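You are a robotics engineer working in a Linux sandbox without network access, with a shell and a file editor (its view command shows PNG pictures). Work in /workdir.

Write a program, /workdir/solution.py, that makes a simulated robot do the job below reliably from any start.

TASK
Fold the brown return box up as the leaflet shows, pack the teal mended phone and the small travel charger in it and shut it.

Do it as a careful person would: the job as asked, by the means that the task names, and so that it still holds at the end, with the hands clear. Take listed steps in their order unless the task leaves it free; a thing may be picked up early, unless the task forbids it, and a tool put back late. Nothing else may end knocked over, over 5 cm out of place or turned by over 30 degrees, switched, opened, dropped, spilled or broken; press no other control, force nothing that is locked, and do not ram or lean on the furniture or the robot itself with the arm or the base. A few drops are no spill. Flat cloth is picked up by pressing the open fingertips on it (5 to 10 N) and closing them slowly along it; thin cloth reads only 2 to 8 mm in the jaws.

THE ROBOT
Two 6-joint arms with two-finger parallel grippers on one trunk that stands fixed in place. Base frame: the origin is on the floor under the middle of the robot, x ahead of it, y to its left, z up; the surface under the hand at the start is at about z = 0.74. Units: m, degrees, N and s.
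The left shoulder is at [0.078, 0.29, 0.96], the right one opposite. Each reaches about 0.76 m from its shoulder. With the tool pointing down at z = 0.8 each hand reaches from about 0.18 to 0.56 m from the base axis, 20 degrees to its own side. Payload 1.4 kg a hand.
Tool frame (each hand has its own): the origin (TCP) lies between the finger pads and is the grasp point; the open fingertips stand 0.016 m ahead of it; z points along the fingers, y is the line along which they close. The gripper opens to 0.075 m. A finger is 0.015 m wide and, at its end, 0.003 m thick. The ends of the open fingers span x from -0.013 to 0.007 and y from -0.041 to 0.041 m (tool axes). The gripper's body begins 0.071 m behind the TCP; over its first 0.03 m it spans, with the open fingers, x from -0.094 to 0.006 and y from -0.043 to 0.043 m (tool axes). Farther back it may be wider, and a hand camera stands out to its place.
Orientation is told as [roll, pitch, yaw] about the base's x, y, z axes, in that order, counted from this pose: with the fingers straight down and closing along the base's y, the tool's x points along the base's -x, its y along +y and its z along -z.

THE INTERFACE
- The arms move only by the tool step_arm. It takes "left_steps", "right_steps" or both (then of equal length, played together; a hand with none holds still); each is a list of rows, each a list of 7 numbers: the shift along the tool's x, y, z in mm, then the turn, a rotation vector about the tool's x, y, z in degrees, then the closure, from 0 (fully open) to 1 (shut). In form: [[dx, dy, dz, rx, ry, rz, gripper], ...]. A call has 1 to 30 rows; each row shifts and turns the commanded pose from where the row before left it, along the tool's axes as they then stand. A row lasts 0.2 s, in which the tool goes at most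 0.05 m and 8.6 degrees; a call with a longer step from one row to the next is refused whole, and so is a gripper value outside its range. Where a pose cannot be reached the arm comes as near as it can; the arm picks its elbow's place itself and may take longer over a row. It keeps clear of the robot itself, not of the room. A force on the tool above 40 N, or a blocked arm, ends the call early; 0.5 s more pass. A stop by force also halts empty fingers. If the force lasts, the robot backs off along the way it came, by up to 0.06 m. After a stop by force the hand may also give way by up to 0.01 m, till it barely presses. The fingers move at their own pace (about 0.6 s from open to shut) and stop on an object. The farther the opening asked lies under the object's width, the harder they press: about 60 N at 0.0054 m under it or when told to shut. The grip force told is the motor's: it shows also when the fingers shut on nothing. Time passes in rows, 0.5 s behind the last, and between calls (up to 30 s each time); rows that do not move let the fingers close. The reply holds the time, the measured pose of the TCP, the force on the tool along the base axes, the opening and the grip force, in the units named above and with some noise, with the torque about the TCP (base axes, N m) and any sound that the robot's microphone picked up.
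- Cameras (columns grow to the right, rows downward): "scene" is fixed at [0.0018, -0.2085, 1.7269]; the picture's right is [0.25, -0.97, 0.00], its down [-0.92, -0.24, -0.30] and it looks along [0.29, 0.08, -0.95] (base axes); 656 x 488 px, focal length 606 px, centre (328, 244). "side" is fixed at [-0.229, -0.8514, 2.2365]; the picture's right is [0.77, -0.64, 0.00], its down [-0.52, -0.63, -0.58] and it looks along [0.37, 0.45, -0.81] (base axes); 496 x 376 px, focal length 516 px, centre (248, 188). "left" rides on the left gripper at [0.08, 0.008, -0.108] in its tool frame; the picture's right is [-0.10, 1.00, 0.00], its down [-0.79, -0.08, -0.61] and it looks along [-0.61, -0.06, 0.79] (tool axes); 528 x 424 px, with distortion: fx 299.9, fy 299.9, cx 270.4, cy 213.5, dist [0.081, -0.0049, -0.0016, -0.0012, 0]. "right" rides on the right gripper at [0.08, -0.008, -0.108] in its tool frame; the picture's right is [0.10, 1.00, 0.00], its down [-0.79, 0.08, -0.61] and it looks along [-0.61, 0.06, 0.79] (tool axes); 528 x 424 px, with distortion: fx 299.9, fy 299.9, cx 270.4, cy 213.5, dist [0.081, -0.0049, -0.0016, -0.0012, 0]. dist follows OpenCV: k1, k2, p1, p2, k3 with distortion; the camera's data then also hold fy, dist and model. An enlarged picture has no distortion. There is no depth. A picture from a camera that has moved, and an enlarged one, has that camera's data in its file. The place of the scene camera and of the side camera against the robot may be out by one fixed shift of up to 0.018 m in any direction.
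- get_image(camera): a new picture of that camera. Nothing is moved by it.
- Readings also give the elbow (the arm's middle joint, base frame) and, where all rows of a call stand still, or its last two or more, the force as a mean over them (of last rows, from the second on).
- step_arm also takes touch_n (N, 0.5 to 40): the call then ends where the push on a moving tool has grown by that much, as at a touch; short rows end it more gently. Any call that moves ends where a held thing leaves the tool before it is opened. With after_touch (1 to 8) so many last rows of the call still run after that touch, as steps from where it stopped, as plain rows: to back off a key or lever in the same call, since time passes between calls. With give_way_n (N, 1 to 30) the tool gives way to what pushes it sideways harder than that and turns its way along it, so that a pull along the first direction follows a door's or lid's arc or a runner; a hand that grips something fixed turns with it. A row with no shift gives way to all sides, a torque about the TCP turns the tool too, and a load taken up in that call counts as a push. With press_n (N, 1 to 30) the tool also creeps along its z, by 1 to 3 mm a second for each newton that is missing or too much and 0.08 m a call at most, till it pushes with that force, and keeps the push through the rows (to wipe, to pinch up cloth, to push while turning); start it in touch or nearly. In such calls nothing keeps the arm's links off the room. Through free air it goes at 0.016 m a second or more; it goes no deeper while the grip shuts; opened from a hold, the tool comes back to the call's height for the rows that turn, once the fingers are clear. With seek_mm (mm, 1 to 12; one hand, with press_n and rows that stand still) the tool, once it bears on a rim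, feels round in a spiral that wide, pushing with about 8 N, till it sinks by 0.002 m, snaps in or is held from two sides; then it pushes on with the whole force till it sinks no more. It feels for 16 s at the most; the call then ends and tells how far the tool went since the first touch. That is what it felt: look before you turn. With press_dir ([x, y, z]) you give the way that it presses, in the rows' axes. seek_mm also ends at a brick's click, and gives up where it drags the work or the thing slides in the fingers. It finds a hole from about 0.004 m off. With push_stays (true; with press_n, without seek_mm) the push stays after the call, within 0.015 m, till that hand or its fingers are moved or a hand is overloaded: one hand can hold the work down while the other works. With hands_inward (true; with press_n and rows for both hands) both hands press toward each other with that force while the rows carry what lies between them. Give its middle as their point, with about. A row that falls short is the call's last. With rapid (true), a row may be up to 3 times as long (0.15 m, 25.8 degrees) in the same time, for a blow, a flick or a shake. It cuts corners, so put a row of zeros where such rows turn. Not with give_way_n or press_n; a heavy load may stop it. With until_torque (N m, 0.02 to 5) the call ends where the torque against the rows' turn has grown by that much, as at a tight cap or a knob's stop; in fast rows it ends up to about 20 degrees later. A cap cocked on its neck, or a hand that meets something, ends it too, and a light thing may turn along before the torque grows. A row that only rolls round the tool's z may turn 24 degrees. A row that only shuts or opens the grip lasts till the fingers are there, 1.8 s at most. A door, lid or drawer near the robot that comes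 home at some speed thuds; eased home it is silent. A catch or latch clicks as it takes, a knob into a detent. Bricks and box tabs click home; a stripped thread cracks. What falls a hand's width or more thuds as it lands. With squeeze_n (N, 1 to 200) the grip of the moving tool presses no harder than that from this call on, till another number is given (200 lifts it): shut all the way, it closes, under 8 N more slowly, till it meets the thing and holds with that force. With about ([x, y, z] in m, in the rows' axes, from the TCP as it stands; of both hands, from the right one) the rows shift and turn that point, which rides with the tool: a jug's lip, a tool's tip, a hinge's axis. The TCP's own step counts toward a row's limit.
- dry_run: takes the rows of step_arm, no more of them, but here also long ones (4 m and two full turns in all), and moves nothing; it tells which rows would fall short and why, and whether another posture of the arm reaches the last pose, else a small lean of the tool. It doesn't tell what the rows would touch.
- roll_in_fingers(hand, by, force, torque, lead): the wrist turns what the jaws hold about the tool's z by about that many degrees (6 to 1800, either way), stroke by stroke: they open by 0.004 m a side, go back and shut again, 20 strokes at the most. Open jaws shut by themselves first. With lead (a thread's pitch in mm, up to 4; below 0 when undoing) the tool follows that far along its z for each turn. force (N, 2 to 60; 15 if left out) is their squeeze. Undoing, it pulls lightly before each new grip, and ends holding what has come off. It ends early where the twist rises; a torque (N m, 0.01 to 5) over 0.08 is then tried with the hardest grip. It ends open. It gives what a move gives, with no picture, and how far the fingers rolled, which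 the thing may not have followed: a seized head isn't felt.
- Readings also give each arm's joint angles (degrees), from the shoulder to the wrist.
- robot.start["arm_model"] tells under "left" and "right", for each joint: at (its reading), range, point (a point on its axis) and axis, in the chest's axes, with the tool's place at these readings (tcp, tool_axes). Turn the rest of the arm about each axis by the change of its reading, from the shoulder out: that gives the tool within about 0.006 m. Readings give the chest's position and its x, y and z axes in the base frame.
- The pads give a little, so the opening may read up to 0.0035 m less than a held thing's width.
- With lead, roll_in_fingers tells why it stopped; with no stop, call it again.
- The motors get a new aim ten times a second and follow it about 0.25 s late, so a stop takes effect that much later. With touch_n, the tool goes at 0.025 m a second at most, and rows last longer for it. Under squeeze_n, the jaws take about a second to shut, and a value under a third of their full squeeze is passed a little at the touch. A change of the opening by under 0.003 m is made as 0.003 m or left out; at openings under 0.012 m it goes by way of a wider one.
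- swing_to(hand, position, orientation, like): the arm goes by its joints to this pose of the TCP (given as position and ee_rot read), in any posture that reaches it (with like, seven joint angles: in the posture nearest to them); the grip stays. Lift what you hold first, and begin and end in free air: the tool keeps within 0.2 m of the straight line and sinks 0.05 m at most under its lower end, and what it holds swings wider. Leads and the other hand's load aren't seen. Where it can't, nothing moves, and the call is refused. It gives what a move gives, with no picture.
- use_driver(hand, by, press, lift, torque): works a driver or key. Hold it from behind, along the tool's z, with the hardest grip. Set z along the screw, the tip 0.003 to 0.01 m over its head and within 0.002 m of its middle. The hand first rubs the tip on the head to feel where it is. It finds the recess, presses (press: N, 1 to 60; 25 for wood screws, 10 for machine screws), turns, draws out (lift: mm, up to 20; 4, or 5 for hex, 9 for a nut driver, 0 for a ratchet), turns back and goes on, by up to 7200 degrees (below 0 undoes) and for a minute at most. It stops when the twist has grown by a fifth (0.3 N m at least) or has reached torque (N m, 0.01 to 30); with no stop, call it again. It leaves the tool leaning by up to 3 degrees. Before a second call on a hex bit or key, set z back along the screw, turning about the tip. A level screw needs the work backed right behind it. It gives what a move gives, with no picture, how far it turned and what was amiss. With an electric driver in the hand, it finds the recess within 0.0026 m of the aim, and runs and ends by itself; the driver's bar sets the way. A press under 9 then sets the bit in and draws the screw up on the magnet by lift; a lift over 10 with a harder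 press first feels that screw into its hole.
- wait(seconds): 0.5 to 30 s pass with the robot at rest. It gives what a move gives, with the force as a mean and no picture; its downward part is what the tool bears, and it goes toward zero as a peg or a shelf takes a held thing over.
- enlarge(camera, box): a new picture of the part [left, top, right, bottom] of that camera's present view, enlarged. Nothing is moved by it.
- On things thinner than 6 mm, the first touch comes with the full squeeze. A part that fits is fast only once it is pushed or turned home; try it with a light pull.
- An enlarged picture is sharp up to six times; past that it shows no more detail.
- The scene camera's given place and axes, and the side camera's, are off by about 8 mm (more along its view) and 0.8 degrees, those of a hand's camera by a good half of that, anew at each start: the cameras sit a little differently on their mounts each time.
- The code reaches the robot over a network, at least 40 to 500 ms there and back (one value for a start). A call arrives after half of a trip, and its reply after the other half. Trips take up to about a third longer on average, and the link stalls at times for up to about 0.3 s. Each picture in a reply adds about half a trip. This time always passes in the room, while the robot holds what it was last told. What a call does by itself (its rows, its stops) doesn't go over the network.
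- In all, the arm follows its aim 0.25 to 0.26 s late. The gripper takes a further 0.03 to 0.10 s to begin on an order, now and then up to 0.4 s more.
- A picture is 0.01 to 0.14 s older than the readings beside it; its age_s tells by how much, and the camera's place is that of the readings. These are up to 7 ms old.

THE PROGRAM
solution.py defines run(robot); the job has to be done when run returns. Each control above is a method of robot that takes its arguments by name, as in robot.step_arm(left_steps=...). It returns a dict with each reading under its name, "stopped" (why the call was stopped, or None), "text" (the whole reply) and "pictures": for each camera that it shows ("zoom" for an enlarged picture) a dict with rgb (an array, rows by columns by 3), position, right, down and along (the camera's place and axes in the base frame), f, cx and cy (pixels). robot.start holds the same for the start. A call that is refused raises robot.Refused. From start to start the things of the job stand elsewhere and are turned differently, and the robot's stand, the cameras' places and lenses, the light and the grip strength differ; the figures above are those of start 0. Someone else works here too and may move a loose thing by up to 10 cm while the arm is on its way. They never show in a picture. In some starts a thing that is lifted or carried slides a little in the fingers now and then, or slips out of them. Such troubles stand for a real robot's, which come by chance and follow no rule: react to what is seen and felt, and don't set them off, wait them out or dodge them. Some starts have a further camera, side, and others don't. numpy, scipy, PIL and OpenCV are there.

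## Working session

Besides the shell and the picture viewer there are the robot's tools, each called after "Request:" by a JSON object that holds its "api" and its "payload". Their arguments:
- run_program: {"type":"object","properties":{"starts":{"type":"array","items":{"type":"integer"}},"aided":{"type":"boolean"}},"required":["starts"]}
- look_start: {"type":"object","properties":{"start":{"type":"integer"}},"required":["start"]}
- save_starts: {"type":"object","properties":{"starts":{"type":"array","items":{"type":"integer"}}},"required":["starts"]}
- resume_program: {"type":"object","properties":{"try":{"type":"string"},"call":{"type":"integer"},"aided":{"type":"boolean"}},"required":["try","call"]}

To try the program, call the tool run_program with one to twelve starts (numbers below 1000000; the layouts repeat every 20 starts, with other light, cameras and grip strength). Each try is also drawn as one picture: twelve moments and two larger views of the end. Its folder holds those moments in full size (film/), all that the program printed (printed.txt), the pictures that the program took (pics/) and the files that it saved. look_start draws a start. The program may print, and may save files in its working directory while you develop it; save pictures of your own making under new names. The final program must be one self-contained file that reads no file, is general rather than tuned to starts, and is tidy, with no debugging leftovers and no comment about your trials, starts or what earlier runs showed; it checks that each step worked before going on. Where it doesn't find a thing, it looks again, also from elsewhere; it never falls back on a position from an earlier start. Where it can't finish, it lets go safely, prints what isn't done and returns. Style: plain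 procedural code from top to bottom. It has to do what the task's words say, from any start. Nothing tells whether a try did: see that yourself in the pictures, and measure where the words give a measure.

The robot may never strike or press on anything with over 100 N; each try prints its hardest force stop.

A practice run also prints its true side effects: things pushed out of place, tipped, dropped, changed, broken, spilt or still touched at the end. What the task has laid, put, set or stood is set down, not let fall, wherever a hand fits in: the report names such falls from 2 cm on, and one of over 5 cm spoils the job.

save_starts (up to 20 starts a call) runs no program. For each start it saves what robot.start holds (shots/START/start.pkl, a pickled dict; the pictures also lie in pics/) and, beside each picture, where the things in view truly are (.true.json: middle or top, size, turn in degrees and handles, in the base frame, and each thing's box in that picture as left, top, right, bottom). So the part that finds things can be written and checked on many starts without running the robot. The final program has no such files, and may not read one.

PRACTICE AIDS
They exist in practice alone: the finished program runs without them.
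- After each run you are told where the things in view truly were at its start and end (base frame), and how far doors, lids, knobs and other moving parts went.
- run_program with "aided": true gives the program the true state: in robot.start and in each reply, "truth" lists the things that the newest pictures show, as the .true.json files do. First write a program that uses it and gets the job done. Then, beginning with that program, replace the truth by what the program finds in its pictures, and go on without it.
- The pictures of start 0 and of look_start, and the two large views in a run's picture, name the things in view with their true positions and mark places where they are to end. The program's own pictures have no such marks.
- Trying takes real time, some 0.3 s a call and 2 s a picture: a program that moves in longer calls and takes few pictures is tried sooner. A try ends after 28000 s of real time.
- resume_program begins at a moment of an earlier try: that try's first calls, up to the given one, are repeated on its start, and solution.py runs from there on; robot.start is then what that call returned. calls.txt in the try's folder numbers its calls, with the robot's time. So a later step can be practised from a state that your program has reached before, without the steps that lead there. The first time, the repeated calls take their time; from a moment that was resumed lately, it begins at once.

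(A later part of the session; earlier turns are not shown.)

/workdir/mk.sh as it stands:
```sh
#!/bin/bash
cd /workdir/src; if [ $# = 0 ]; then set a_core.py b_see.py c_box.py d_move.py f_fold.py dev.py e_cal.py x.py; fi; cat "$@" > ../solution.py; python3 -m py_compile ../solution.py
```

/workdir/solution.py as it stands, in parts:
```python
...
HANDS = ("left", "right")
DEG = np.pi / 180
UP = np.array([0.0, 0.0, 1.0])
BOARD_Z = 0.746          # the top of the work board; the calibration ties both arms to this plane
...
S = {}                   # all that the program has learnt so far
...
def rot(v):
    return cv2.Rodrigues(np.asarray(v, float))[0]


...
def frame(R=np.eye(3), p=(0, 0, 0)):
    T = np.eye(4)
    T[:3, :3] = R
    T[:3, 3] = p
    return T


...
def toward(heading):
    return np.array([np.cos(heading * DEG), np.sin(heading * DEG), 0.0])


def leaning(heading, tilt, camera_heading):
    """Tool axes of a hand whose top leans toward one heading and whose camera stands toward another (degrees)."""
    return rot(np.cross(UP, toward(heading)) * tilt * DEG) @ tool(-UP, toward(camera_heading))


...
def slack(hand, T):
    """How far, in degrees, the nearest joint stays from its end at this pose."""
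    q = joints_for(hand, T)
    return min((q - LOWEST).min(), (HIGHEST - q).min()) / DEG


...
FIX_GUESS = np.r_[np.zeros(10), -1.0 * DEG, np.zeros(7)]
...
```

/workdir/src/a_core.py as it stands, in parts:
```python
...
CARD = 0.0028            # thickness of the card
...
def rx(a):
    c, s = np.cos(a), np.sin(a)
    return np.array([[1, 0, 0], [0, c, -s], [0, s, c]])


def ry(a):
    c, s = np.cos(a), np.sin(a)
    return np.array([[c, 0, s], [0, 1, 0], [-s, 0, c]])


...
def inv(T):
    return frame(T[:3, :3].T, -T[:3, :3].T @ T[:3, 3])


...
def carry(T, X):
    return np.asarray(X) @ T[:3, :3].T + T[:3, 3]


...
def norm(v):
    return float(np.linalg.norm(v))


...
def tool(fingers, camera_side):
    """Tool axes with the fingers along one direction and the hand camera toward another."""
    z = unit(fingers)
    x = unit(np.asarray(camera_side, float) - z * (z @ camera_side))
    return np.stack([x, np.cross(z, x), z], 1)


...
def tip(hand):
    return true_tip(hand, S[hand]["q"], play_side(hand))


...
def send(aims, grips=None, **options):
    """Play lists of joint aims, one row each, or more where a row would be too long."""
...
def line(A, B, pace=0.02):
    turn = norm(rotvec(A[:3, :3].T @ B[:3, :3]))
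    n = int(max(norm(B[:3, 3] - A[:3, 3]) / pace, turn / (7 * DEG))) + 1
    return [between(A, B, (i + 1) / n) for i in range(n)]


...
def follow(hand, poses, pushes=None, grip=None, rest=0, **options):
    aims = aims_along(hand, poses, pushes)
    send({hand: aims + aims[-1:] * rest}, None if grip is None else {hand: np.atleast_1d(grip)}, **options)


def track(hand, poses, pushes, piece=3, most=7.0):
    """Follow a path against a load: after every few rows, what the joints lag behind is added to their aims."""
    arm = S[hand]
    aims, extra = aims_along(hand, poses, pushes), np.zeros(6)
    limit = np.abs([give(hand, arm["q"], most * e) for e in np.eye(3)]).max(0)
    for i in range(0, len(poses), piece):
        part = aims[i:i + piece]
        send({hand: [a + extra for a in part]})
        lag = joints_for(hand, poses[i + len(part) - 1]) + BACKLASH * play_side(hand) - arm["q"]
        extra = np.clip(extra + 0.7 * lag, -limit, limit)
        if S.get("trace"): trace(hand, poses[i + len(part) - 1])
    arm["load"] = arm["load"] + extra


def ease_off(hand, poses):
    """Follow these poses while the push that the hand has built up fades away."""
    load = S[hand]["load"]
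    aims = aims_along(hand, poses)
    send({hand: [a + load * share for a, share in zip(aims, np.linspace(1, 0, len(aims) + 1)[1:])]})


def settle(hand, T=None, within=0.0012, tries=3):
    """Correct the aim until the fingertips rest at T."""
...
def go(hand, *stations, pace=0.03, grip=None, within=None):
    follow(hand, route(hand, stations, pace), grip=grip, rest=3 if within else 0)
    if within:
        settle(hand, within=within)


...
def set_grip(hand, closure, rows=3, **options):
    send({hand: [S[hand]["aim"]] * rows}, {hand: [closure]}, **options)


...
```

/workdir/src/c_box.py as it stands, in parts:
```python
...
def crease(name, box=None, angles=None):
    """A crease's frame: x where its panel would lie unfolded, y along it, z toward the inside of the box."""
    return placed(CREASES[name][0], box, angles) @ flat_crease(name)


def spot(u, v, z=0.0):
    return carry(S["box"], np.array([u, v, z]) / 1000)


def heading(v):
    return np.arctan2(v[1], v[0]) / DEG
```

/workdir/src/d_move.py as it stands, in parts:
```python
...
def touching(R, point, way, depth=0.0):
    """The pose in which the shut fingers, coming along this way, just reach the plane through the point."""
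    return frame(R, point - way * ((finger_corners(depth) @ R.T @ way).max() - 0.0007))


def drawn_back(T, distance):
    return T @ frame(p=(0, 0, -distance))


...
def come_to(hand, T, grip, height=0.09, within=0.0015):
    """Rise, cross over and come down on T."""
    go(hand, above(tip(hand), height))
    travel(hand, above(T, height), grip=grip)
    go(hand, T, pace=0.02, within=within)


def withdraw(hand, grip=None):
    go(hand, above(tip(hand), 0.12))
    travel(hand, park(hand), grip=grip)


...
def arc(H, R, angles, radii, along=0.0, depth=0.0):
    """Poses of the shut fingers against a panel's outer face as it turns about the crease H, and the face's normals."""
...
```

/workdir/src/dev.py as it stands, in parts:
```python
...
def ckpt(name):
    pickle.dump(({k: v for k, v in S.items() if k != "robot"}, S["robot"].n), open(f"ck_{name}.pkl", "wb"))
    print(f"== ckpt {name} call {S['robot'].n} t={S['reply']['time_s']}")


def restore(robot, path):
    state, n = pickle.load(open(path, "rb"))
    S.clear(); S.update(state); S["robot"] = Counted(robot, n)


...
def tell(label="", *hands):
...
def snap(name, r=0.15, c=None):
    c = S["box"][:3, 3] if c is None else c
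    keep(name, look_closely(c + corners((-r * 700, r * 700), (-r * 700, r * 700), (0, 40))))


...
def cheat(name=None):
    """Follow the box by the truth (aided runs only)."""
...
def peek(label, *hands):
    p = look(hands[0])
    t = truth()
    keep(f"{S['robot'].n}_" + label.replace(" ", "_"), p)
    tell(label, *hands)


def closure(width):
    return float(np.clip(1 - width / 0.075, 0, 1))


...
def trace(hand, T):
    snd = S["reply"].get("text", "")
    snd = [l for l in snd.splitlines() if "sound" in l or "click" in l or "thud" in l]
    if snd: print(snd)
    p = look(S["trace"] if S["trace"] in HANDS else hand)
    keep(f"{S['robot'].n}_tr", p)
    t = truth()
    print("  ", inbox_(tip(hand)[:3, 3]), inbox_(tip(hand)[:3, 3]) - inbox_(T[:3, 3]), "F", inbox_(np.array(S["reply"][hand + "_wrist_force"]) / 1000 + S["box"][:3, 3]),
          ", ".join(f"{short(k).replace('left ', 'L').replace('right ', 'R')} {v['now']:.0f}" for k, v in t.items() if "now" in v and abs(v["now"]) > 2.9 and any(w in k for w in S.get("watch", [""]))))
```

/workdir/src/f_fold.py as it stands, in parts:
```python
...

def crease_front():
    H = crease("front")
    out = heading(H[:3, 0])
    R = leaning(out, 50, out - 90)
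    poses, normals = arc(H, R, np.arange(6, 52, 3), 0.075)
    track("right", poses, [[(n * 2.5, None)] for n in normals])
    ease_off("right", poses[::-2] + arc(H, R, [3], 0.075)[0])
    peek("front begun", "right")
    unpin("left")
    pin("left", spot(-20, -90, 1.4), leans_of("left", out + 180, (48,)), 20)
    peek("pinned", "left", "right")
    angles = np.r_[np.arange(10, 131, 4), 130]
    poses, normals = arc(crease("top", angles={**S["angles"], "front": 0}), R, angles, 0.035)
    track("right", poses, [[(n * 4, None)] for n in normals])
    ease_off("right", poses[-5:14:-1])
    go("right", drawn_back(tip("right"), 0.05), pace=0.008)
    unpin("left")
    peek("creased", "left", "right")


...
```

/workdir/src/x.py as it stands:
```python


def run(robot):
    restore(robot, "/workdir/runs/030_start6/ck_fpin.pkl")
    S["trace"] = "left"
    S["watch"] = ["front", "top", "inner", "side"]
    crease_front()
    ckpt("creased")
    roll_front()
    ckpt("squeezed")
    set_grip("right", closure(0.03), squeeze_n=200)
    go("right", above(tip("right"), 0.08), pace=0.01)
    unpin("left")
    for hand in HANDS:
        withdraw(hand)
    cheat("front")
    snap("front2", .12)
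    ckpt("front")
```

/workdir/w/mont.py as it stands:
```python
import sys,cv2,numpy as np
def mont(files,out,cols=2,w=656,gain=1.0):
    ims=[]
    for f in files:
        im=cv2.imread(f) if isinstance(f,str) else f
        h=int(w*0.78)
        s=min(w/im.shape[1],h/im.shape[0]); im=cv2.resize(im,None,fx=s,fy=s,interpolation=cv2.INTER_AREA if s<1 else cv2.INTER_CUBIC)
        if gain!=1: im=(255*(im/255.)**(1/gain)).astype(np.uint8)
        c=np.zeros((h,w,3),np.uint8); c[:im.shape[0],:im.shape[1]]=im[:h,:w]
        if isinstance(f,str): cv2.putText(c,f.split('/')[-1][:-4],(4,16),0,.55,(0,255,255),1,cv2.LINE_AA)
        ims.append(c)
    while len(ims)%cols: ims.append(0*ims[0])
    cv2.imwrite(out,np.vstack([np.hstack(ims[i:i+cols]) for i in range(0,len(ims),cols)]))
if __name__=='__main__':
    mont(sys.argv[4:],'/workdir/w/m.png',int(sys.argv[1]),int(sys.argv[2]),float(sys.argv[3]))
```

Request:
{"api": "resume_program", "payload": {"try": "030_start6", "call": 273, "aided": true}}

```text
start 6: the program ran to its end; ended at 521 s after 105 calls; force stops 0; side effects: none; picture: runs/031_start6/film.png
truly, at the start (base frame, m): brown return box middle [0.405, 0.143, 0.747], turned -92.0 degrees; teal mended phone middle [0.484, -0.181, 0.754], turned -107.0 degrees; brown return box inside top [0.407, 0.143, 0.749], turned -92.0 degrees; small travel charger middle [0.29, -0.237, 0.757], turned 96.0 degrees; brown return box left front ear middle [0.327, 0.247, 0.747], turned to -0.0 degrees (shut 90.0, open 0.0); brown return box left side middle [0.409, 0.244, 0.747], turned to -0.0 degrees (shut 90.0, open 0.0); brown return box inner wall middle [0.278, 0.148, 0.747], turned to 0.0 degrees (shut 90.0, open 0.0); brown return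 box left back ear middle [0.489, 0.241, 0.747], turned to 0.0 degrees (shut 90.0, open 0.0); brown return box wall top middle [0.301, 0.147, 0.747], turned to 0.0 degrees (shut 90.0, open 0.0); brown return box front wall middle [0.324, 0.146, 0.747], turned to -0.0 degrees (shut 90.0, open 0.0)
truly, at the end (base frame, m): brown return box middle [0.348, 0.139, 0.747], turned 4.0 degrees; teal mended phone middle [0.484, -0.181, 0.754], turned -107.0 degrees; brown return box inside top [0.348, 0.141, 0.749], turned 4.0 degrees; small travel charger middle [0.29, -0.237, 0.757], turned 96.0 degrees; brown return box lid flap middle [0.335, 0.367, 0.745], turned to -0.0 degrees (shut 90.0, open 0.0); brown return box left lid wing middle [0.248, 0.293, 0.747], turned to 1.3 degrees (shut 90.0, open 0.0); brown return box lid middle [0.339, 0.296, 0.747], turned to -0.9 degrees (shut 90.0, open 0.0); brown return box left back ear middle [0.271, 0.207, 0.772], turned to 50.3 degrees (shut 90.0, open 0.0); brown return box right lid wing middle [0.43, 0.304, 0.747], turned to 0.1 degrees (shut 90.0, open 0.0); brown return box back wall middle [0.344, 0.22, 0.747], turned to -0.0 degrees (shut 90.0, open 0.0); brown return box right back ear middle [0.415, 0.213, 0.773], turned to 59.5 degrees (shut 90.0, open 0.0); brown return box left side middle [0.259, 0.133, 0.765], turned to 66.0 degrees (shut 90.0, open 0.0); brown return box left front ear middle [0.285, 0.074, 0.775], turned to 83.3 degrees (shut 90.0, open 0.0); brown return box right side middle [0.437, 0.144, 0.766], turned to 67.4 degrees (shut 90.0, open 0.0)
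truly, parts that move: brown return box left front ear turns from 90 (shut) to 0 (open) degrees: -0 at the start, -0 to 83.5 on the way, 83.3 at the end; brown return box left side turns from 90 (shut) to 0 (open) degrees: -0 at the start, -0 to 66 on the way, 66 at the end; brown return box inner wall turns from 90 (shut) to 0 (open) degrees: 0 at the start, -1.7 to 12.7 on the way, -1.5 at the end; brown return box left back ear turns from 90 (shut) to 0 (open) degrees: 0 at the start, 0 to 50.3 on the way, 50.3 at the end; brown return box wall top turns from 90 (shut) to 0 (open) degrees: 0 at the start, -0.1 to 91.4 on the way, 33.2 at the end; brown return box front wall turns from 90 (shut) to 0 (open) degrees: -0 at the start, -0.1 to 44.1 on the way, 7.7 at the end; brown return box lid flap turns from 90 (shut) to 0 (open) degrees: -0 at the start, -0 to -0 on the way, -0 at the end; brown return box left lid wing turns from 90 (shut) to 0 (open) degrees: 1.3 at the start, 1.3 to 1.3 on the way, 1.3 at the end
Rside 79
   [ -0.7 -50.3  45.1] [-0.7  6.4  2.5] F [-0.4  0.2 -1.8] front 8, Lside 66, top 33, Lfront ear 83, Rfront ear 79, Rside 79
   [  1.6 -45.9  50.1] [1.6 3.  2.5] F [-0.8 -1.3 -0.7] Lside 66, front 8, Lfront ear 83, top 33, Rfront ear 79, Rside 80
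   [  2.1 -38.9  53.7] [2.1 0.8 4.4] F [-1.9 -1.   0.1] Lside 66, front 8, Lfront ear 83, Rfront ear 79, top 33, Rside 80
== ckpt up call 350 t=491.2
60 w 45.38976946969753 0.0458   [  0.6 -34.3  54. ] [ 0.6 12.7 11.9] F [-0.3  1.   1.6] Lside 66, front 8, Lfront ear 83, Rfront ear 79, top 33, Rside 80
75 w 42.03502568081553 0.0428   [ -1.1 -29.1  44.4] [-1.1 16.5  6.6] F [-3.3 -2.1  1.3] Lside 66, front 8, Lfront ear 83, Rfront ear 79, top 33, Rside 80
90 w 38.254542213964605 0.0384   [ -3.7 -31.7  31.4] [-3.7 13.6 -1.9] F [-2.7 -3.4  0.2] front 8, Lside 66, Lfront ear 83, top 33, Rfront ear 79, Rside 80
105 w 38.32808931121148 0.0384   [ -2.3 -29.1  23.5] [-2.3 15.  -5.8] F [-2.2 -2.4  0.7] front 8, Lside 66, Lfront ear 83, Rfront ear 79, top 33, Rside 80
120 w 32.49284436560509 0.0323   [  2.4 -30.   23.5] [ 2.4 16.7 -2.9] F [-0.7 -1.   1.7] front 8, Lside 66, Lfront ear 83, Rfront ear 79, top 33, Rside 80
135 w 27.067619023324852 0.0274   [  1.1 -38.2  14.6] [ 1.1 11.3 -7.8] F [-2.6 -2.4 -0.6] front 8, Lside 66, Lfront ear 83, top 33, Rfront ear 79, Rside 80
150 w 20.612435565298213 0.0204   [ -6.  -49.4   6.3] [ -6.    3.3 -14.4] F [ 2.8  3.3 -1.7] front 8, Lfront ear 83, top 33, Lside 66, Rfront ear 79, Rside 80
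165 w 14.928677058855115 0.0154   [ -5.4 -50.   10.1] [ -5.4   5.5 -10. ] F [ 3.6  3.5 -0.1] front 8, Lfront ear 83, top 33, Lside 66, Rfront ear 79, Rside 80
== ckpt down call 366 t=502.1
squeezed rtip [ -5.  -54.3   9.7] w 0.0 F [1.2 3.6 0.2] box [0.348, 0.139, 0.747] 3.0 tilt 0 | front 8, Lback ear 50, Lfront ear 83, top 33, Lside 66, inner -2, Rfront ear 79, Rback ear 50, Rside 80, Lwing 1 
   [ -5.  -54.3   9.7] [ -5.    3.8 -10.3] F [1.3 3.6 0.2] front 8, Lfront ear 83, top 33, Lside 66, Rfront ear 79, Rside 80
.0
right_grasp_force: 22.4
right_joint angles: [48.8, 69.2, 0.0, 42.9, 71.0, 89.1, 50.0]
right_elbow: [0.236, -0.0991, 1.054]
right joints allow a turn about the tool's z of: [60.0, -170.0]
chest position: [-0.0002, 0.0003, 0.96]
chest axes: [[1.0, 0.0, 0.0003], [0.0, 1.0, 0.0], [-0.0003, 0.0, 1.0]]
== ckpt squeezed call 368 t=504.1
front box [0.348, 0.139, 0.747] 4.0 tilt 0 | Lwing 1, Lback ear 50, Rback ear 60, Lside 66, Lfront ear 83, Rside 67 
== ckpt front call 378 t=520.5
```

```bash
cd /workdir && head -c 5200 runs/031_start6/printed.txt; ls runs/031_start6/*.png | tr '\n' ' '
```

```text
   [   1.6 -135.4   15.6] [1.6 0.1 2.7] F [ 2.1 -0.9 -1.7] inner 6, top 7, front 13, Rside 69, Lside 66, Rfront ear 79, Lfront ear 84
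   [   1.9 -132.    24.5] [1.9 0.7 0.3] F [ 0.9 -2.1 -2.1] inner 7, top 8, front 18, Rside 69, Lside 66, Rfront ear 79, Lfront ear 84
   [   1.5 -127.1   35. ] [1.5 1.  0. ] F [ 0.6 -0.6 -3.3] inner 7, top 8, front 26, Rside 69, Lside 66, Rfront ear 79, Lfront ear 84
   [   1.2 -121.    45.5] [1.2 0.8 0.6] F [ 0.2 -1.1 -2.8] inner 7, top 8, front 34, Rside 69, Lside 66, Rfront ear 79, Lfront ear 84
   [  -2.3 -114.1   52.6] [-2.3 -0.1 -1.2] F [ 0.1 -3.2 -2.9] inner 7, top 8, front 41, Rside 69, Lside 66, Lfront ear 84, Rfront ear 79
   [  -2.5 -111.2   55.8] [-2.5 -0.1 -0.6] F [ 0.1 -1.5 -2.4] inner 7, top 8, front 44, Rside 69, Lside 66, Lfront ear 84, Rfront ear 79
front begun rtip [  -6.  -138.8   -2.5] w 0.0 F [-1.7  0.   1.5] box [0.344, 0.145, 0.747] 2.0 tilt 0 | inner 1, top 1, front 19, Rside 69, Rback ear 37, Lback ear 50, Lside 66, Rfront ear 79, Lfront ear 84 
pinned ltip [-20.5 -89.1  -2.9] w 0.0 F [ 0.6  1.8 22. ] rtip [  -2.1 -138.5   -2.2] w 0.0 F [-0.1 -0.3 -0.5] box [0.344, 0.144, 0.758] 2.0 tilt 10 | front 10, inner 6, top 8, Lfront ear 83, Rfront ear 79, Lside 66, Rside 67, Lback ear 50, Rback ear 60 
   [  -1.9 -135.3    6.7] [-1.9 -0.4 -1.5] F [ 0.6 -1.9 -5. ] front 10, inner 12, top 15, Lfront ear 83, Rfront ear 79, Lside 66, Rside 67
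   [  -1.8 -130.9   14.4] [-1.8  1.6 -0.5] F [-1.3 -1.4 -5.9] front 10, inner 13, top 26, Lfront ear 83, Rfront ear 79, Lside 66, Rside 67
   [  -1.6 -127.7   19.4] [-1.6  1.  -1.8] F [-0.7 -1.1 -5.5] front 10, inner 13, top 33, Lfront ear 83, Rfront ear 79, Lside 66, Rside 67
   [  -1.3 -125.5   24.8] [-1.3 -1.9 -1.8] F [-0.7 -2.6 -4.9] front 10, inner 13, top 40, Lfront ear 83, Rfront ear 79, Lside 66, Rside 67
   [  -1.3 -118.8   30. ] [-1.3 -1.4 -0.9] F [-0.7 -3.2 -2.6] front 10, inner 13, top 52, Lfront ear 83, Rfront ear 79, Lside 66, Rside 67
   [  -1.1 -110.7   34. ] [-1.1 -0.2  0.3] F [-1.2 -3.8 -2.9] front 10, inner 13, top 66, Lfront ear 83, Rfront ear 79, Lside 66, Rside 67
   [  4.2 -98.5  42.2] [4.2 4.4 7.2] F [-2.  -3.7  2. ] front 10, top 82, inner 12, Lfront ear 83, Rfront ear 79, Lside 66, Rside 67
   [  3.9 -91.   42.1] [3.9 4.1 7.5] F [-2.  -4.3  2.5] front 10, top 51, Lfront ear 83, Rfront ear 79, Lside 66, Rside 67
   [ -0.6 -85.9  28.2] [-0.6  1.8 -4.3] F [-1.9 -1.5  0.1] front 10, top 44, Lfront ear 83, Rfront ear 79, Lside 66, Rside 67
   [ -0.9 -82.1  23.9] [-0.9 -1.3 -4.9] F [-1.2 -1.5  1.3] front 10, top 44, Lfront ear 83, Rfront ear 79, Lside 66, Rside 67
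   [ -0.2 -81.3  22.9] [-0.2 -2.5 -4.3] F [-0.7 -0.9  0.9] front 10, top 44, Lfront ear 83, Rfront ear 79, Lside 66, Rside 67
creased ltip [-19.4 -86.2  15.5] w 0.0 F [ 2.8 -0.6 -0.4] rtip [  -6.8 -158.    58.2] w 0.0 F [ 1.2  1.4 -1.9] box [0.344, 0.145, 0.748] 2.0 tilt 0 | front 14, top 44, Lfront ear 83, Rfront ear 79, Lside 66, Rside 67, Lback ear 50, back -1, Rback ear 60 
== ckpt creased call 324 t=466.0
pinned ltip [-30.6  19.8  -1.4] w 0.0 F [-1.4  4.2 24.7] box [0.348, 0.141, 0.747] 4.0 tilt 0 | Lback ear 50, Lside 66, top 44, Lfront ear 83, Rback ear 53, front 14, Rside 77, Rfront ear 79, Lwing 1 
== ckpt fpin2 call 332 t=475.9
   [ -0.9 -80.   28.8] [-0.9  0.7  2.5] F [-2.  -1.8  1.1] top 31, Lside 66, Lfront ear 83, Rfront ear 79, Rside 79
   [  0.2 -64.9  30.7] [0.2 3.8 4.3] F [-2.3 -0.4  2.5] front 6, top 32, Lfront ear 83, Lside 66, Rfront ear 79, Rside 79
   [  0.4 -54.   38.2] [0.4 8.  3.1] F [ 0.1 -0.1 -0.6] front 8, top 33, Lside 66, Lfront ear 83, Rfront ear 79, Rside 79
   [ -0.7 -50.3  45.1] [-0.7  6.4  2.5] F [-0.4  0.2 -1.8] front 8, Lside 66, top 33, Lfront ear 83, Rfront ear 79, Rside 79
   [  1.6 -45.9  50.1] [1.6 3.  2.5] F [-0.8 -1.3 -0.7] Lside 66, front 8, Lfront ear 83, top 33, Rfront ear 79, Rside 80
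   [  2.1 -38.9  53.7] [2.1 0.8 4.4] F [-1.9 -1.   0.1] Lside 66, front 8, Lfront ear 83, Rfront ear 79, top 33, Rside 80
== ckpt up call 350 t=491.2
60 w 45.38976946969753 0.0458   [  0.6 -34.3  54. ] [ 0.6 12.7 11.9] F [-0.3  1.   1.6] Lside 66, front 8, Lfront ear 83, Rfront ear 79, top 33, Rside 80
75 w 42.03502568081553 0.0428   [ -1.1 -29.1  44.4] [-1.1 16.5  6.6] F [-3.3 -2.1  1.3] Lside 66, front 8, Lfront ear 83, Rfront ear 79, top 33, Rside 80
90 w 38.254542213964605 0.0384   [ -3.7 -31.7  31.4] [-3.7 13.6 -1.9] F [-2.7 -3.4  0.2] front 8, Lside 66, Lfront ear 83, top 33, Rfront ear 79, Rside 80
105 w 38.32808931121148 0.0384   [ -2.3 -29.1  23.5] [-2.3 15.  -5.8] F [-2.2 -2.4  0.7] front 8, Lside 66, Lfront ear 83, Rfront ear 79, top 33, Rside 80
120 w 32.49284436560509 0.0323   [  2.4 -30.   23.5] [ 2.4 16.7 -2.9] F [-0.7 -1.   1.7] front 8, Lside 66, Lfront ear 83, Rfront ear 79, top 33, Rside 80
135 w 27.067619023324852 0.0274   [  1.1 -38.2  14.6] [ 1.1 11.3 -7.8] F [-2.6 -2.4 -0.6] front 8, Lside 66, Lfront ear 83, top 33, Rfront ear 79, Rside 80
150 w 20.612435565298213 0.0204   [ -6.  -49.4   6.3] [ -6.    3.3 -14.4] F [ 2.8  3.3 -1.7] front 8, Lfront ear 83, top 33, Lside 66, Rfront ear 79, Rside 80
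165 w 14.928677058855115 0.0154   [ -5.4 -50.   10.1] [ -5.4   5.5 -10. ] F [ 3.6  3.5 -0.1] frruns/031_start6/film.png runs/031_start6/p_275_tr.png runs/031_start6/p_277_tr.png runs/031_start6/p_279_tr.png runs/031_start6/p_281_tr.png runs/031_start6/p_283_tr.png runs/031_start6/p_285_tr.png runs/031_start6/p_287_front_begun.png runs/031_start6/p_297_pinned.png runs/031_start6/p_299_tr.png runs/031_start6/p_301_tr.png runs/031_start6/p_303_tr.png runs/031_start6/p_305_tr.png runs/031_start6/p_307_tr.png runs/031_start6/p_309_tr.png runs/031_start6/p_311_tr.png runs/031_start6/p_313_tr.png runs/031_start6/p_315_tr.png runs/031_start6/p_317_tr.png runs/031_start6/p_319_tr.png runs/031_start6/p_324_creased.png runs/031_start6/p_332_pinned.png runs/031_start6/p_340_tr.png runs/031_start6/p_342_tr.png runs/031_start6/p_344_tr.png runs/031_start6/p_346_tr.png runs/031_start6/p_348_tr.png runs/031_start6/p_350_tr.png runs/031_start6/p_352_tr.png runs/031_start6/p_354_tr.png runs/031_start6/p_356_tr.png runs/031_start6/p_358_tr.png runs/031_start6/p_360_tr.png runs/031_start6/p_362_tr.png runs/031_start6/p_364_tr.png runs/031_start6/p_366_tr.png runs/031_start6/p_368_tr.png runs/031_start6/p_front.png runs/031_start6/p_front2.png 
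```

```bash
cd /workdir && cat > w/t15.py <<'E'
import sys,pickle; sys.path.insert(0,'/workdir')
from solution import *
st,n=pickle.load(open('/workdir/runs/029_start6/ck_ears.pkl','rb')); S.update(st)
for h in HANDS: S[h]['fix']=FIX_GUESS.copy()
print('right, front wall at (x,y), z=20; lean out, roll toward robot')
for x in (0.31,0.35):
  for cam in (180,0):
    for side in (0,15,30):
      row=[]
      for y in (0.0,0.05,0.1,0.15,0.2,0.25):
        s=[]
        for lean in (0,10,45):
            R=rot(np.cross(UP,toward(270))*lean*DEG)@leaning(180,side,cam)
            s.append(slack('right',frame(R,(x,y,BOARD_Z+0.02))))
        row.append("%4.0f%4.0f%4.0f"%tuple(s))
      print(x,cam,side,' |'.join(row))
print('left holds side')
for x in (0.23,0.27,0.39,0.43,0.47):
  for cam in (90,270):
    print(x,cam,' |'.join("%4.0f%4.0f%4.0f"%tuple(slack('left',frame(leaning(90,l,cam),(x,y,BOARD_Z+0.02))) for l in (0,15,30)) for y in (0.05,0.1,0.15,0.2,0.25,0.3)))
E
python3 w/t15.py
```

```text
right, front wall at (x,y), z=20; lean out, roll toward robot
0.31 180 0   40  52  39 |  34  48  45 |  24  41  52 |  -8  32  55 |  -8  -8  54 |  -8  -8  48
0.31 180 15   56  50  24 |  49  61  31 |  41  57  40 |  29  49  50 |  -8  27  48 |  -8  -8  45
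0.31 180 30   48  38  13 |  58  50  22 |  54  55  31 |  43  52  42 |  15  43  44 |  -8   7  42
0.31 0 0   -9 -12 -15 |  -5  -7  -8 |  -2  -4  -3 |   0  -1   1 |  -8   2   4 |  -8  -8   7
0.31 0 15   -4  -5  -3 |  -0  -1   2 |   3   2   5 |   5   4   8 |   7   6  10 |  -8   8  12
0.31 0 30    0   0   5 |   4   3   8 |   6   6  10 |   8   8  12 |  10  10  14 |  -8  11  15
0.35 180 0   35  47  45 |  28  42  47 |  15  35  50 |  -8  11  53 |  -8  -8  50 |  -8  -8  40
0.35 180 15   53  58  33 |  46  60  39 |  37  53  48 |  14  41  54 |  -8   9  51 |  -8  -8  48
0.35 180 30   54  45  21 |  60  56  29 |  53  59  38 |  39  56  49 |  -8  35  47 |  -8  -8  45
0.35 0 0  -14 -17 -20 | -10 -12 -13 |  -7  -8  -7 |  -4  -5  -3 |  -8  -2   1 |  -8  -8   3
0.35 0 15   -9 -11  -8 |  -5  -6  -3 |  -2  -3   1 |   0  -0   4 |   3   2   7 |  -8  -8   8
0.35 0 30   -6  -6  -0 |  -3  -3   4 |   0   1   6 |   3   3   9 |   5   5  10 |  -8   7  12
left holds side
0.23 90   49  34  21 |  38  25  14 |  28  17   8 |  20  12   6 |  13   8   8 |   9   8   5
0.23 270  -26 -20 -15 | -18  -9  -1 |  -7   5   4 |   7   6   7 |   8   8  13 |   9  14  21
0.27 90   49  41  28 |  45  32  22 |  35  25  17 |  27  20  16 |  21  17  17 |  18  17   9
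0.27 270  -19 -13  -9 | -12  -4   4 |  -2   8  14 |  10  15  16 |  17  17  22 |  18  22  29
0.39 90   37  52  56 |  42  54  50 |  46  50  44 |  49  42  34 |  41  33  24 |  33  24  14
0.39 270   -7  -2   2 |  -0   6  11 |   7  14  21 |  15  23  31 |  24  32  41 |  33  41  44
0.43 90   30  46  57 |  36  48  50 |  41  47  42 |  44  40  33 |  39  32  24 |  32  24  16
0.43 270   -4   1   4 |   2   8  12 |   9  15  21 |  16  23  30 |  24  31  39 |  32  39  40
0.47 90   22  39  52 |  29  42  48 |  34  43  40 |  38  39  33 |  38  32  25 |  31  24  17
0.47 270   -2   3   6 |   4   9  14 |  10  16  22 |  17  24  30 |  24  31  38 |  31  38  34
```

```bash
cd /workdir && python3 - <<'E'
s=open('src/a_core.py').read()
s=s.replace('''def track(hand, poses, pushes, piece=3, most=7.0):''','''def track(hand, poses, pushes, piece=3, most=7.0, grips=None):''')
s=s.replace('''        send({hand: [a + extra for a in part]})
''','''        send({hand: [a + extra for a in part]}, None if grips is None else {hand: grips[i:i + piece]})
''')
open('src/a_core.py','w').write(s)
s=open('src/f_fold.py').read()
i=s.index('def crease_front')
s=s[:i]+'''def far_side():
    return "right side" if S["box"][0, 0] > 0 else "left side"


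def side_hold(name, angle, lean=35, along=0.018):
    """The left hand's pose when it holds a side at this angle, leaning toward the lid."""
    P = crease(name) @ frame(ry(-angle * DEG))
    back = S["box"][:3, 1]
    fingers = -P[:3, 0] * np.cos(lean * DEG) - back * np.sin(lean * DEG)
    return frame(tool(fingers, back), P[:3, 3] + P[:3, 0] * 0.019 + back * along)


def hold_upright(name):
    """Take a side between the left hand's fingers and hold it upright."""
    start = max(S["angles"][name], 72)
    T = side_hold(name, start)
    come_to("left", drawn_back(T, 0.04), closure(0.03))
    go("left", T, pace=0.012, within=0.0015)
    set_grip("left", 1.0, rows=5, squeeze_n=40)
    follow("left", [side_hold(name, a) for a in np.linspace(start, 91, 5)[1:]], rest=2)
    settle("left")


def roll_front():
    H = crease("front")
    out, inward = heading(H[:3, 0]), S["box"][:3, 1]
    along = 0.01 * np.sign(S["box"][0, 0])
    hold_upright(far_side())
    peek("held", "left")
    held = S["left"]["goal"]
    pivot = frame(S["box"][:3, :3], spot(0, 150))
    go("left", pivot @ frame(rx(-5 * DEG)) @ inv(pivot) @ held, pace=0.005, within=0.002)
    peek("lifted", "left")

    def axes(lean, aside):
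        return rot(np.cross(UP, H[:3, 0]) * lean * DEG) @ leaning(out - 90, aside, out - 90)

    def on_fold(total, radius):
        top, a = min(total, 90) * DEG, total * DEG
        v, z = np.array([-61.6, 39.1]) + 7 * np.array([np.sin(top), np.cos(top)]) + (radius - 7) * np.array([np.sin(a), np.cos(a)]) + 1.4 * np.array([-np.cos(a), np.sin(a)])
        return np.array([v, z]), S["box"][:3, :3] @ (0, np.cos(a), -np.sin(a))

    def straddle(inner, lean, width, aside):
        R = axes(lean, aside)
        across = R[:, 1] * np.sign(R[:, 1] @ inward)
        return frame(R, spot(along * 1000, *inner) - across * width / 2000)

    aside = next((a for a in (0, 15, 22) if slack("right", straddle((-53, 20), 0, 10, a)) > 18), 30)
    print("aside", aside)
    R = axes(48, aside)
    way = [touching(R, carry(H, (r, along, -CARD / 2 + z)), -UP) for r, z in ((0.102, 0.004), (0.074, 0.003), (0.074, -0.001))]
    come_to("right", way[0], 1.0)
    go("right", way[1], pace=0.006)
    follow("right", [way[2]] * 2, [[(-UP * f, None)] for f in (2, 4)], rest=1)
    peek("under", "right")
    follow("left", line(tip("left"), held, 0.005) + [held] * 4, [[(-UP * f, None)] for f in np.r_[np.zeros(len(line(tip("left"), held, 0.005))), 3, 6, 9, 12]], rest=1)
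    peek("down", "left", "right")
    ckpt("fpin3")
    poses, normals = arc(H, R, np.arange(6, 52, 3), 0.073, along)
    track("right", poses, [[(n * 2.5, None)] for n in normals])
    poses, pushes, grips = [], [], []
    for f in np.r_[52, 52, 52, np.arange(52, 91, 3)] * DEG:
        inner = np.array([-61.6 - 72 * np.cos(f) - 4 * np.sin(f), 72 * np.sin(f) - 4 * np.cos(f)])
        width = min(46, 46 * (len(poses) + 1) / 3)
        poses.append(straddle(inner, 48, width, aside))
        pushes.append([(S["box"][:3, :3] @ (0, np.sin(f), np.cos(f)) * 2.3, spot(along * 1000, *inner))])
        grips.append(closure(width / 1000))
    for total in np.arange(0, 166, 5):
        inner, normal = on_fold(total, np.interp(total, (90, 165), (33, 24)))
        inner[0] -= np.interp(total, (0, 45), (2, 0))
        d = inner - (-63 - np.interp(total, (75, 110), (3, 0)), min(inner[1], np.interp(total, (70, 100), (17, 25))))
        lean, width = (48, 46) if total < 70 else (np.arctan2(d[1], d[0]) / DEG, norm(d))
        poses.append(straddle(inner, lean, width, aside))
        force = normal * np.interp(total, (0, 10, 80, 100), (2.5, 4.5, 4.5, 6))
        pushes.append([(force, spot(along * 1000, *inner))] + [(inward * np.interp(total, (90, 165), (0, 7)), None)])
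        grips.append(closure(width / 1000))
    track("right", poses, pushes, grips=grips, most=5)
    ckpt("down")
    T = straddle((-53.2, 20), 0, 9.8, aside)
    follow("right", [T] * 4, [[(inward * 1 - UP * 2, None)]] * 4, grip=1.0, rest=2, squeeze_n=30)
    tell("squeezed", "right"); trace("right", T)
'''
open('src/f_fold.py','w').write(s)
open('src/x.py','w').write('''

def run(robot):
    restore(robot, "/workdir/runs/029_start6/ck_ears.pkl")
    S["trace"] = "right"
    S["watch"] = ["front", "top", "inner", "side"]
    roll_front()
    ckpt("squeezed")
    set_grip("right", closure(0.03), squeeze_n=200)
    ease_off("right", [drawn_back(tip("right"), d) for d in (0.005, 0.01, 0.02, 0.03, 0.04)])
    set_grip("left", closure(0.025))
    ease_off("left", [drawn_back(tip("left"), d) for d in (0.005, 0.01, 0.02, 0.03, 0.04)])
    for hand in HANDS:
        withdraw(hand)
    cheat("front")
    snap("front2", .12)
    ckpt("front")
''')
s=open('src/dev.py').read()
s=s.replace('''    snd = [l for l in snd.splitlines() if "sound" in l or "click" in l or "thud" in l]
''','''    snd = [l for l in snd.splitlines() if "sound" in l or "click" in l or "thud" in l or "hear" in l]
''')
open('src/dev.py','w').write(s)
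E
./mk.sh
```

```text
(no output)
```

Request:
{"api": "resume_program", "payload": {"try": "029_start6", "call": 251, "aided": true}}

```text
start 6: the program crashed; ended at 467 s after 82 calls; force stops 1, the hardest at 40 N; side effects: return box is still touched; return box right side is still touched; picture: runs/032_start6/film.png
truly, at the start (base frame, m): brown return box middle [0.405, 0.143, 0.747], turned -92.0 degrees; teal mended phone middle [0.484, -0.181, 0.754], turned -107.0 degrees; brown return box inside top [0.407, 0.143, 0.749], turned -92.0 degrees; small travel charger middle [0.29, -0.237, 0.757], turned 96.0 degrees; brown return box left front ear middle [0.327, 0.247, 0.747], turned to -0.0 degrees (shut 90.0, open 0.0); brown return box left side middle [0.409, 0.244, 0.747], turned to -0.0 degrees (shut 90.0, open 0.0); brown return box inner wall middle [0.278, 0.148, 0.747], turned to 0.0 degrees (shut 90.0, open 0.0); brown return box left back ear middle [0.489, 0.241, 0.747], turned to 0.0 degrees (shut 90.0, open 0.0); brown return box wall top middle [0.301, 0.147, 0.747], turned to 0.0 degrees (shut 90.0, open 0.0); brown return box front wall middle [0.324, 0.146, 0.747], turned to -0.0 degrees (shut 90.0, open 0.0)
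truly, at the end (base frame, m): brown return box middle [0.344, 0.145, 0.747], turned 2.0 degrees; teal mended phone middle [0.484, -0.181, 0.754], turned -107.0 degrees; brown return box inside top [0.344, 0.146, 0.749], turned 2.0 degrees; small travel charger middle [0.29, -0.237, 0.757], turned 96.0 degrees; brown return box right back ear middle [0.404, 0.209, 0.77], turned to 78.9 degrees (shut 90.0, open 0.0); brown return box right side middle [0.428, 0.147, 0.767], turned to 81.7 degrees (shut 90.0, open 0.0); brown return box inner wall middle [0.346, 0.066, 0.804], turned to 1.3 degrees (shut 90.0, open 0.0); brown return box wall top middle [0.347, 0.06, 0.782], turned to 51.1 degrees (shut 90.0, open 0.0); brown return box front wall middle [0.346, 0.071, 0.763], turned to 52.4 degrees (shut 90.0, open 0.0); brown return box back wall middle [0.341, 0.226, 0.747], turned to 0.0 degrees (shut 90.0, open 0.0); brown return box left front ear middle [0.28, 0.081, 0.774], turned to 83.5 degrees (shut 90.0, open 0.0); brown return box right front ear middle [0.406, 0.084, 0.77], turned to 80.6 degrees (shut 90.0, open 0.0); brown return box left side middle [0.256, 0.142, 0.766], turned to 70.1 degrees (shut 90.0, open 0.0); brown return box right lid wing middle [0.43, 0.307, 0.747], turned to 0.1 degrees (shut 90.0, open 0.0); brown return box lid middle [0.338, 0.302, 0.747], turned to -0.1 degrees (shut 90.0, open 0.0); brown return box left back ear middle [0.269, 0.214, 0.771], turned to 50.4 degrees (shut 90.0, open 0.0)
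truly, parts that move: brown return box left front ear turns from 90 (shut) to 0 (open) degrees: -0 at the start, -0 to 140.7 on the way, 83.5 at the end; brown return box left side turns from 90 (shut) to 0 (open) degrees: -0 at the start, -0 to 91.8 on the way, 70.1 at the end; brown return box inner wall turns from 90 (shut) to 0 (open) degrees: 0 at the start, 0 to 12.4 on the way, 1.3 at the end; brown return box left back ear turns from 90 (shut) to 0 (open) degrees: 0 at the start, 0 to 50.4 on the way, 50.4 at the end; brown return box wall top turns from 90 (shut) to 0 (open) degrees: 0 at the start, -0.1 to 92.9 on the way, 51.1 at the end; brown return box front wall turns from 90 (shut) to 0 (open) degrees: -0 at the start, -0 to 91.9 on the way, 52.4 at the end; brown return box lid flap turns from 90 (shut) to 0 (open) degrees: -0 at the start, -0 to -0 on the way, -0 at the end; brown return box left lid wing turns from 90 (shut) to 0 (open) degrees: 1.3 at the start, 1.3 to 1.3 on the way, 1.3 at the end
56.1  41.3] [ 0.7 -3.5 -3. ] F [-2.  -5.7  4.9] top 36, inner 12, Rside 90, front 92, Rfront ear 108, Lfront ear 104, Lside 66
   [ 11.1 -50.8  34.1] [ 1.1 -3.2 -3.1] F [-1.1 -5.8  5.1] top 52, inner 12, front 92, Rside 91, Rfront ear 108, Lfront ear 114, Lside 68
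   [ 12.5 -47.7  34.3] [ 2.5 -0.2  1.3] F [-0.  -3.9  4.9] top 63, inner 12, Rside 91, front 92, Rfront ear 111, Lfront ear 122, Lside 73
   [ 12.4 -46.6  36.3] [2.4 0.2 5.3] F [-1.7 -3.9  9.1] top 68, inner 12, Rside 90, front 92, Rfront ear 113, Lfront ear 127, Lside 77
   [ 12.7 -46.   35. ] [2.7 1.5 6.3] F [-1.8 -5.4  9.4] top 78, inner 12, Rside 90, front 92, Rfront ear 112, Lfront ear 137, Lside 86
   [ 12.1 -47.7  35.4] [2.1 1.8 9. ] F [-4.  -7.7 11.1] top 83, inner 10, Rside 90, front 91, Rfront ear 104, Lfront ear 140, Lside 92
   [ 11.7 -53.9  39.4] [ 1.7 -2.1 14.7] F [-4.3 -7.9 12.6] top 86, inner 9, Rside 90, front 86, Rfront ear 89, Lfront ear 130, Lside 87
   [ 12.8 -50.8  39.9] [ 2.8  3.5 16.7] F [-0.1 -2.3 12.4] top 87, inner 7, Rside 90, front 87, Rfront ear 89, Lfront ear 131, Lside 88
   [ 13.1 -47.8  40.2] [ 3.1  8.1 17.1] F [-0.4  0.  12.7] top 84, inner 4, Rside 91, front 91, Rfront ear 90, Lfront ear 129, Lside 87
== ckpt down call 328 t=460.9
squeezed rtip [ 14.5 -45.9  40. ] w 0.0 F [ 1.1  0.8 13.2] box [0.345, 0.144, 0.747] 2.0 tilt 0 | top 84, inner 3, Rside 91, front 91, Rback ear 79, Rfront ear 90, Lfront ear 126, Lside 87, Lback ear 50 
   [ 14.5 -45.9  40. ] [ 4.5 12.2 20. ] F [ 1.1  0.8 13.2] top 85, inner 3, Rside 91, front 91, Rfront ear 90, Lfront ear 126, Lside 87
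== ckpt squeezed call 330 t=462.9
Traceback (most recent call last):
  File "solution.py", line 1233, in run
    set_grip("left", closure(0.025))
    ~~~~~~~~^^^^^^^^^^^^^^^^^^^^^^^^
  File "solution.py", line 318, in set_grip
    send({hand: [S[hand]["aim"]] * rows}, {hand: [closure]}, **options)
    ~~~~^^^^^^^^^^^^^^^^^^^^^^^^^^^^^^^^^^^^^^^^^^^^^^^^^^^^^^^^^^^^^^^
  File "solution.py", line 226, in send
    raise GiveUp(str((reply["stopped"], {k: v for k, v in reply.items() if "out of reach" in k})))
<run_path>.GiveUp: ('stopped in row 1 (left hand): the force on the tool passed its limit at 40 N (the readings are from after the stop); the commanded pose is now the measured one', {})
```

```bash
cd /workdir && head -n 24 runs/032_start6/printed.txt | cut -c1-210; python3 w/mont.py 3 520 1.3 $(ls runs/032_start6/p_*_tr.png | tail -n 12 | awk 'NR%2==0')
```

```text
held ltip [86.8 17.1 18.8] w 2.1 F [ 0.8 -1.   0. ] box [0.351, 0.144, 0.748] 2.0 tilt 0 | Rside 92, Rback ear 79, Rfront ear 79, back -1, Lback ear 50, Lfront ear 83, Lside 66 
lifted ltip [81.9 19.4 31.1] w 2.1 F [ 0.3  0.5 -0.7] box [0.345, 0.144, 0.757] 2.0 tilt 6 | Rside 88, Rback ear 79, Rfront ear 79, back 2, lid 1, Lback ear 50, Lfront ear 83, Lside 66 
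aside 15
under rtip [  10.2 -138.5   -2.6] w 0.0 F [-1.5 -0.2  5.4] box [0.347, 0.144, 0.759] 2.0 tilt 6 | Rside 88, Rback ear 79, Rfront ear 79, back 2, Lfront ear 83, lid 1, Lback ear 50, Lside 66 
down ltip [80.5 18.5 17.1] w 2.1 F [-1.1  1.3 18.9] rtip [  10.8 -138.    -2.9] w 0.0 F [-1.2 -1.9  6.5] box [0.344, 0.144, 0.747] 2.0 tilt 0 | inner 2, Rside 91, Rback ear 79, top 3, front 6, Rfront ear 79, Lf
== ckpt fpin3 call 282 t=426.8
   [  10.7 -133.8   11.9] [ 0.7 -0.   0.1] F [ 1.  -0.1 -3. ] inner 6, Rside 91, top 8, front 12, Rfront ear 80, Lfront ear 83, Lside 66
   [  10.9 -130.4   23.5] [0.9 0.6 0.6] F [ 0.4 -2.3 -3.4] inner 8, Rside 90, top 10, front 18, Rfront ear 81, Lfront ear 83, Lside 66
   [  10.7 -126.9   32.2] [ 0.7 -0.5 -1.5] F [ 1.  -1.2 -4.1] inner 9, Rside 90, top 11, front 24, Rfront ear 82, Lfront ear 83, Lside 66
   [  12.7 -119.2   47.8] [2.7 1.1 4.3] F [-0.  -1.  -3.6] inner 8, Rside 92, top 9, front 34, Rfront ear 88, Lfront ear 83, Lside 66
   [  10.4 -111.5   52.7] [0.4 1.3 0.6] F [-0.7 -1.7 -4.8] inner 8, Rside 90, top 9, front 43, Rfront ear 86, Lfront ear 83, Lside 66
   [   9.9 -110.2   54.5] [-0.1 -0.2 -0.2] F [ 1.4 -1.3 -3.6] inner 7, Rside 90, top 9, front 45, Rfront ear 87, Lfront ear 83, Lside 66
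   [   9.2 -120.9   41.6] [-0.8  3.5  4.4] F [ 0.3 -0.2 -0.1] Rside 90, inner 5, top 6, front 52, Rfront ear 87, Lfront ear 83, Lside 66
   [   9.4 -118.2   42.6] [-0.6  0.4  0.7] F [-1.  -3.9 -2.1] Rside 90, inner 5, top 6, front 55, Rfront ear 87, Lfront ear 83, Lside 66
   [   9.  -108.7   46.9] [-1.   0.1 -0.7] F [ 0.4 -2.3 -0.2] Rside 90, inner 5, top 6, front 63, Rfront ear 88, Lfront ear 83, Lside 66
   [  8.8 -98.9  50.5] [-1.2 -0.6 -1.3] F [-0.2 -2.4 -0.7] Rside 90, inner 5, top 6, front 71, Rfront ear 88, Lfront ear 83, Lside 66
   [  9.5 -88.   53.6] [-0.5 -0.7 -0.6] F [-2.1 -2.8  1.6] Rside 90, inner 5, top 6, front 79, Rfront ear 89, Lfront ear 84, Lside 66
   [  9.5 -74.3  58. ] [-0.5  3.   3. ] F [-1.4 -3.8  1. ] inner 5, Rside 90, top 6, front 89, Rfront ear 90, Lfront ear 90, Lside 66
   [  9.6 -70.9  49. ] [-0.4 -2.8 -4.5] F [-0.9 -4.2  2.1] Rside 90, inner 8, top 10, front 91, Rfront ear 90, Lfront ear 93, Lside 66
   [ 10.8 -63.9  47.2] [ 0.8 -4.2 -2.6] F [-1.4 -5.5  3.7] top 19, inner 12, Rside 90, front 91, Rfront ear 100, Lfront ear 97, Lside 66
   [ 10.7 -56.1  41.3] [ 0.7 -3.5 -3. ] F [-2.  -5.7  4.9] top 36, inner 12, Rside 90, front 92, Rfront ear 108, Lfront ear 104, Lside 66
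   [ 11.1 -50.8  34.1] [ 1.1 -3.2 -3.1] F [-1.1 -5.8  5.1] top 52, inner 12, front 92, Rside 91, Rfront ear 108, Lfront ear 114, Lside 68
   [ 12.5 -47.7  34.3] [ 2.5 -0.2  1.3] F [-0.  -3.9  4.9] top 63, inner 12, Rside 91, front 92, Rfront ear 111, Lfront ear 122, Lside 73
   [ 12.4 -46.6  36.3] [2.4 0.2 5.3] F [-1.7 -3.9  9.1] top 68, inner 12, Rside 90, front 92, Rfront ear 113, Lfront ear 127, Lside 77
```

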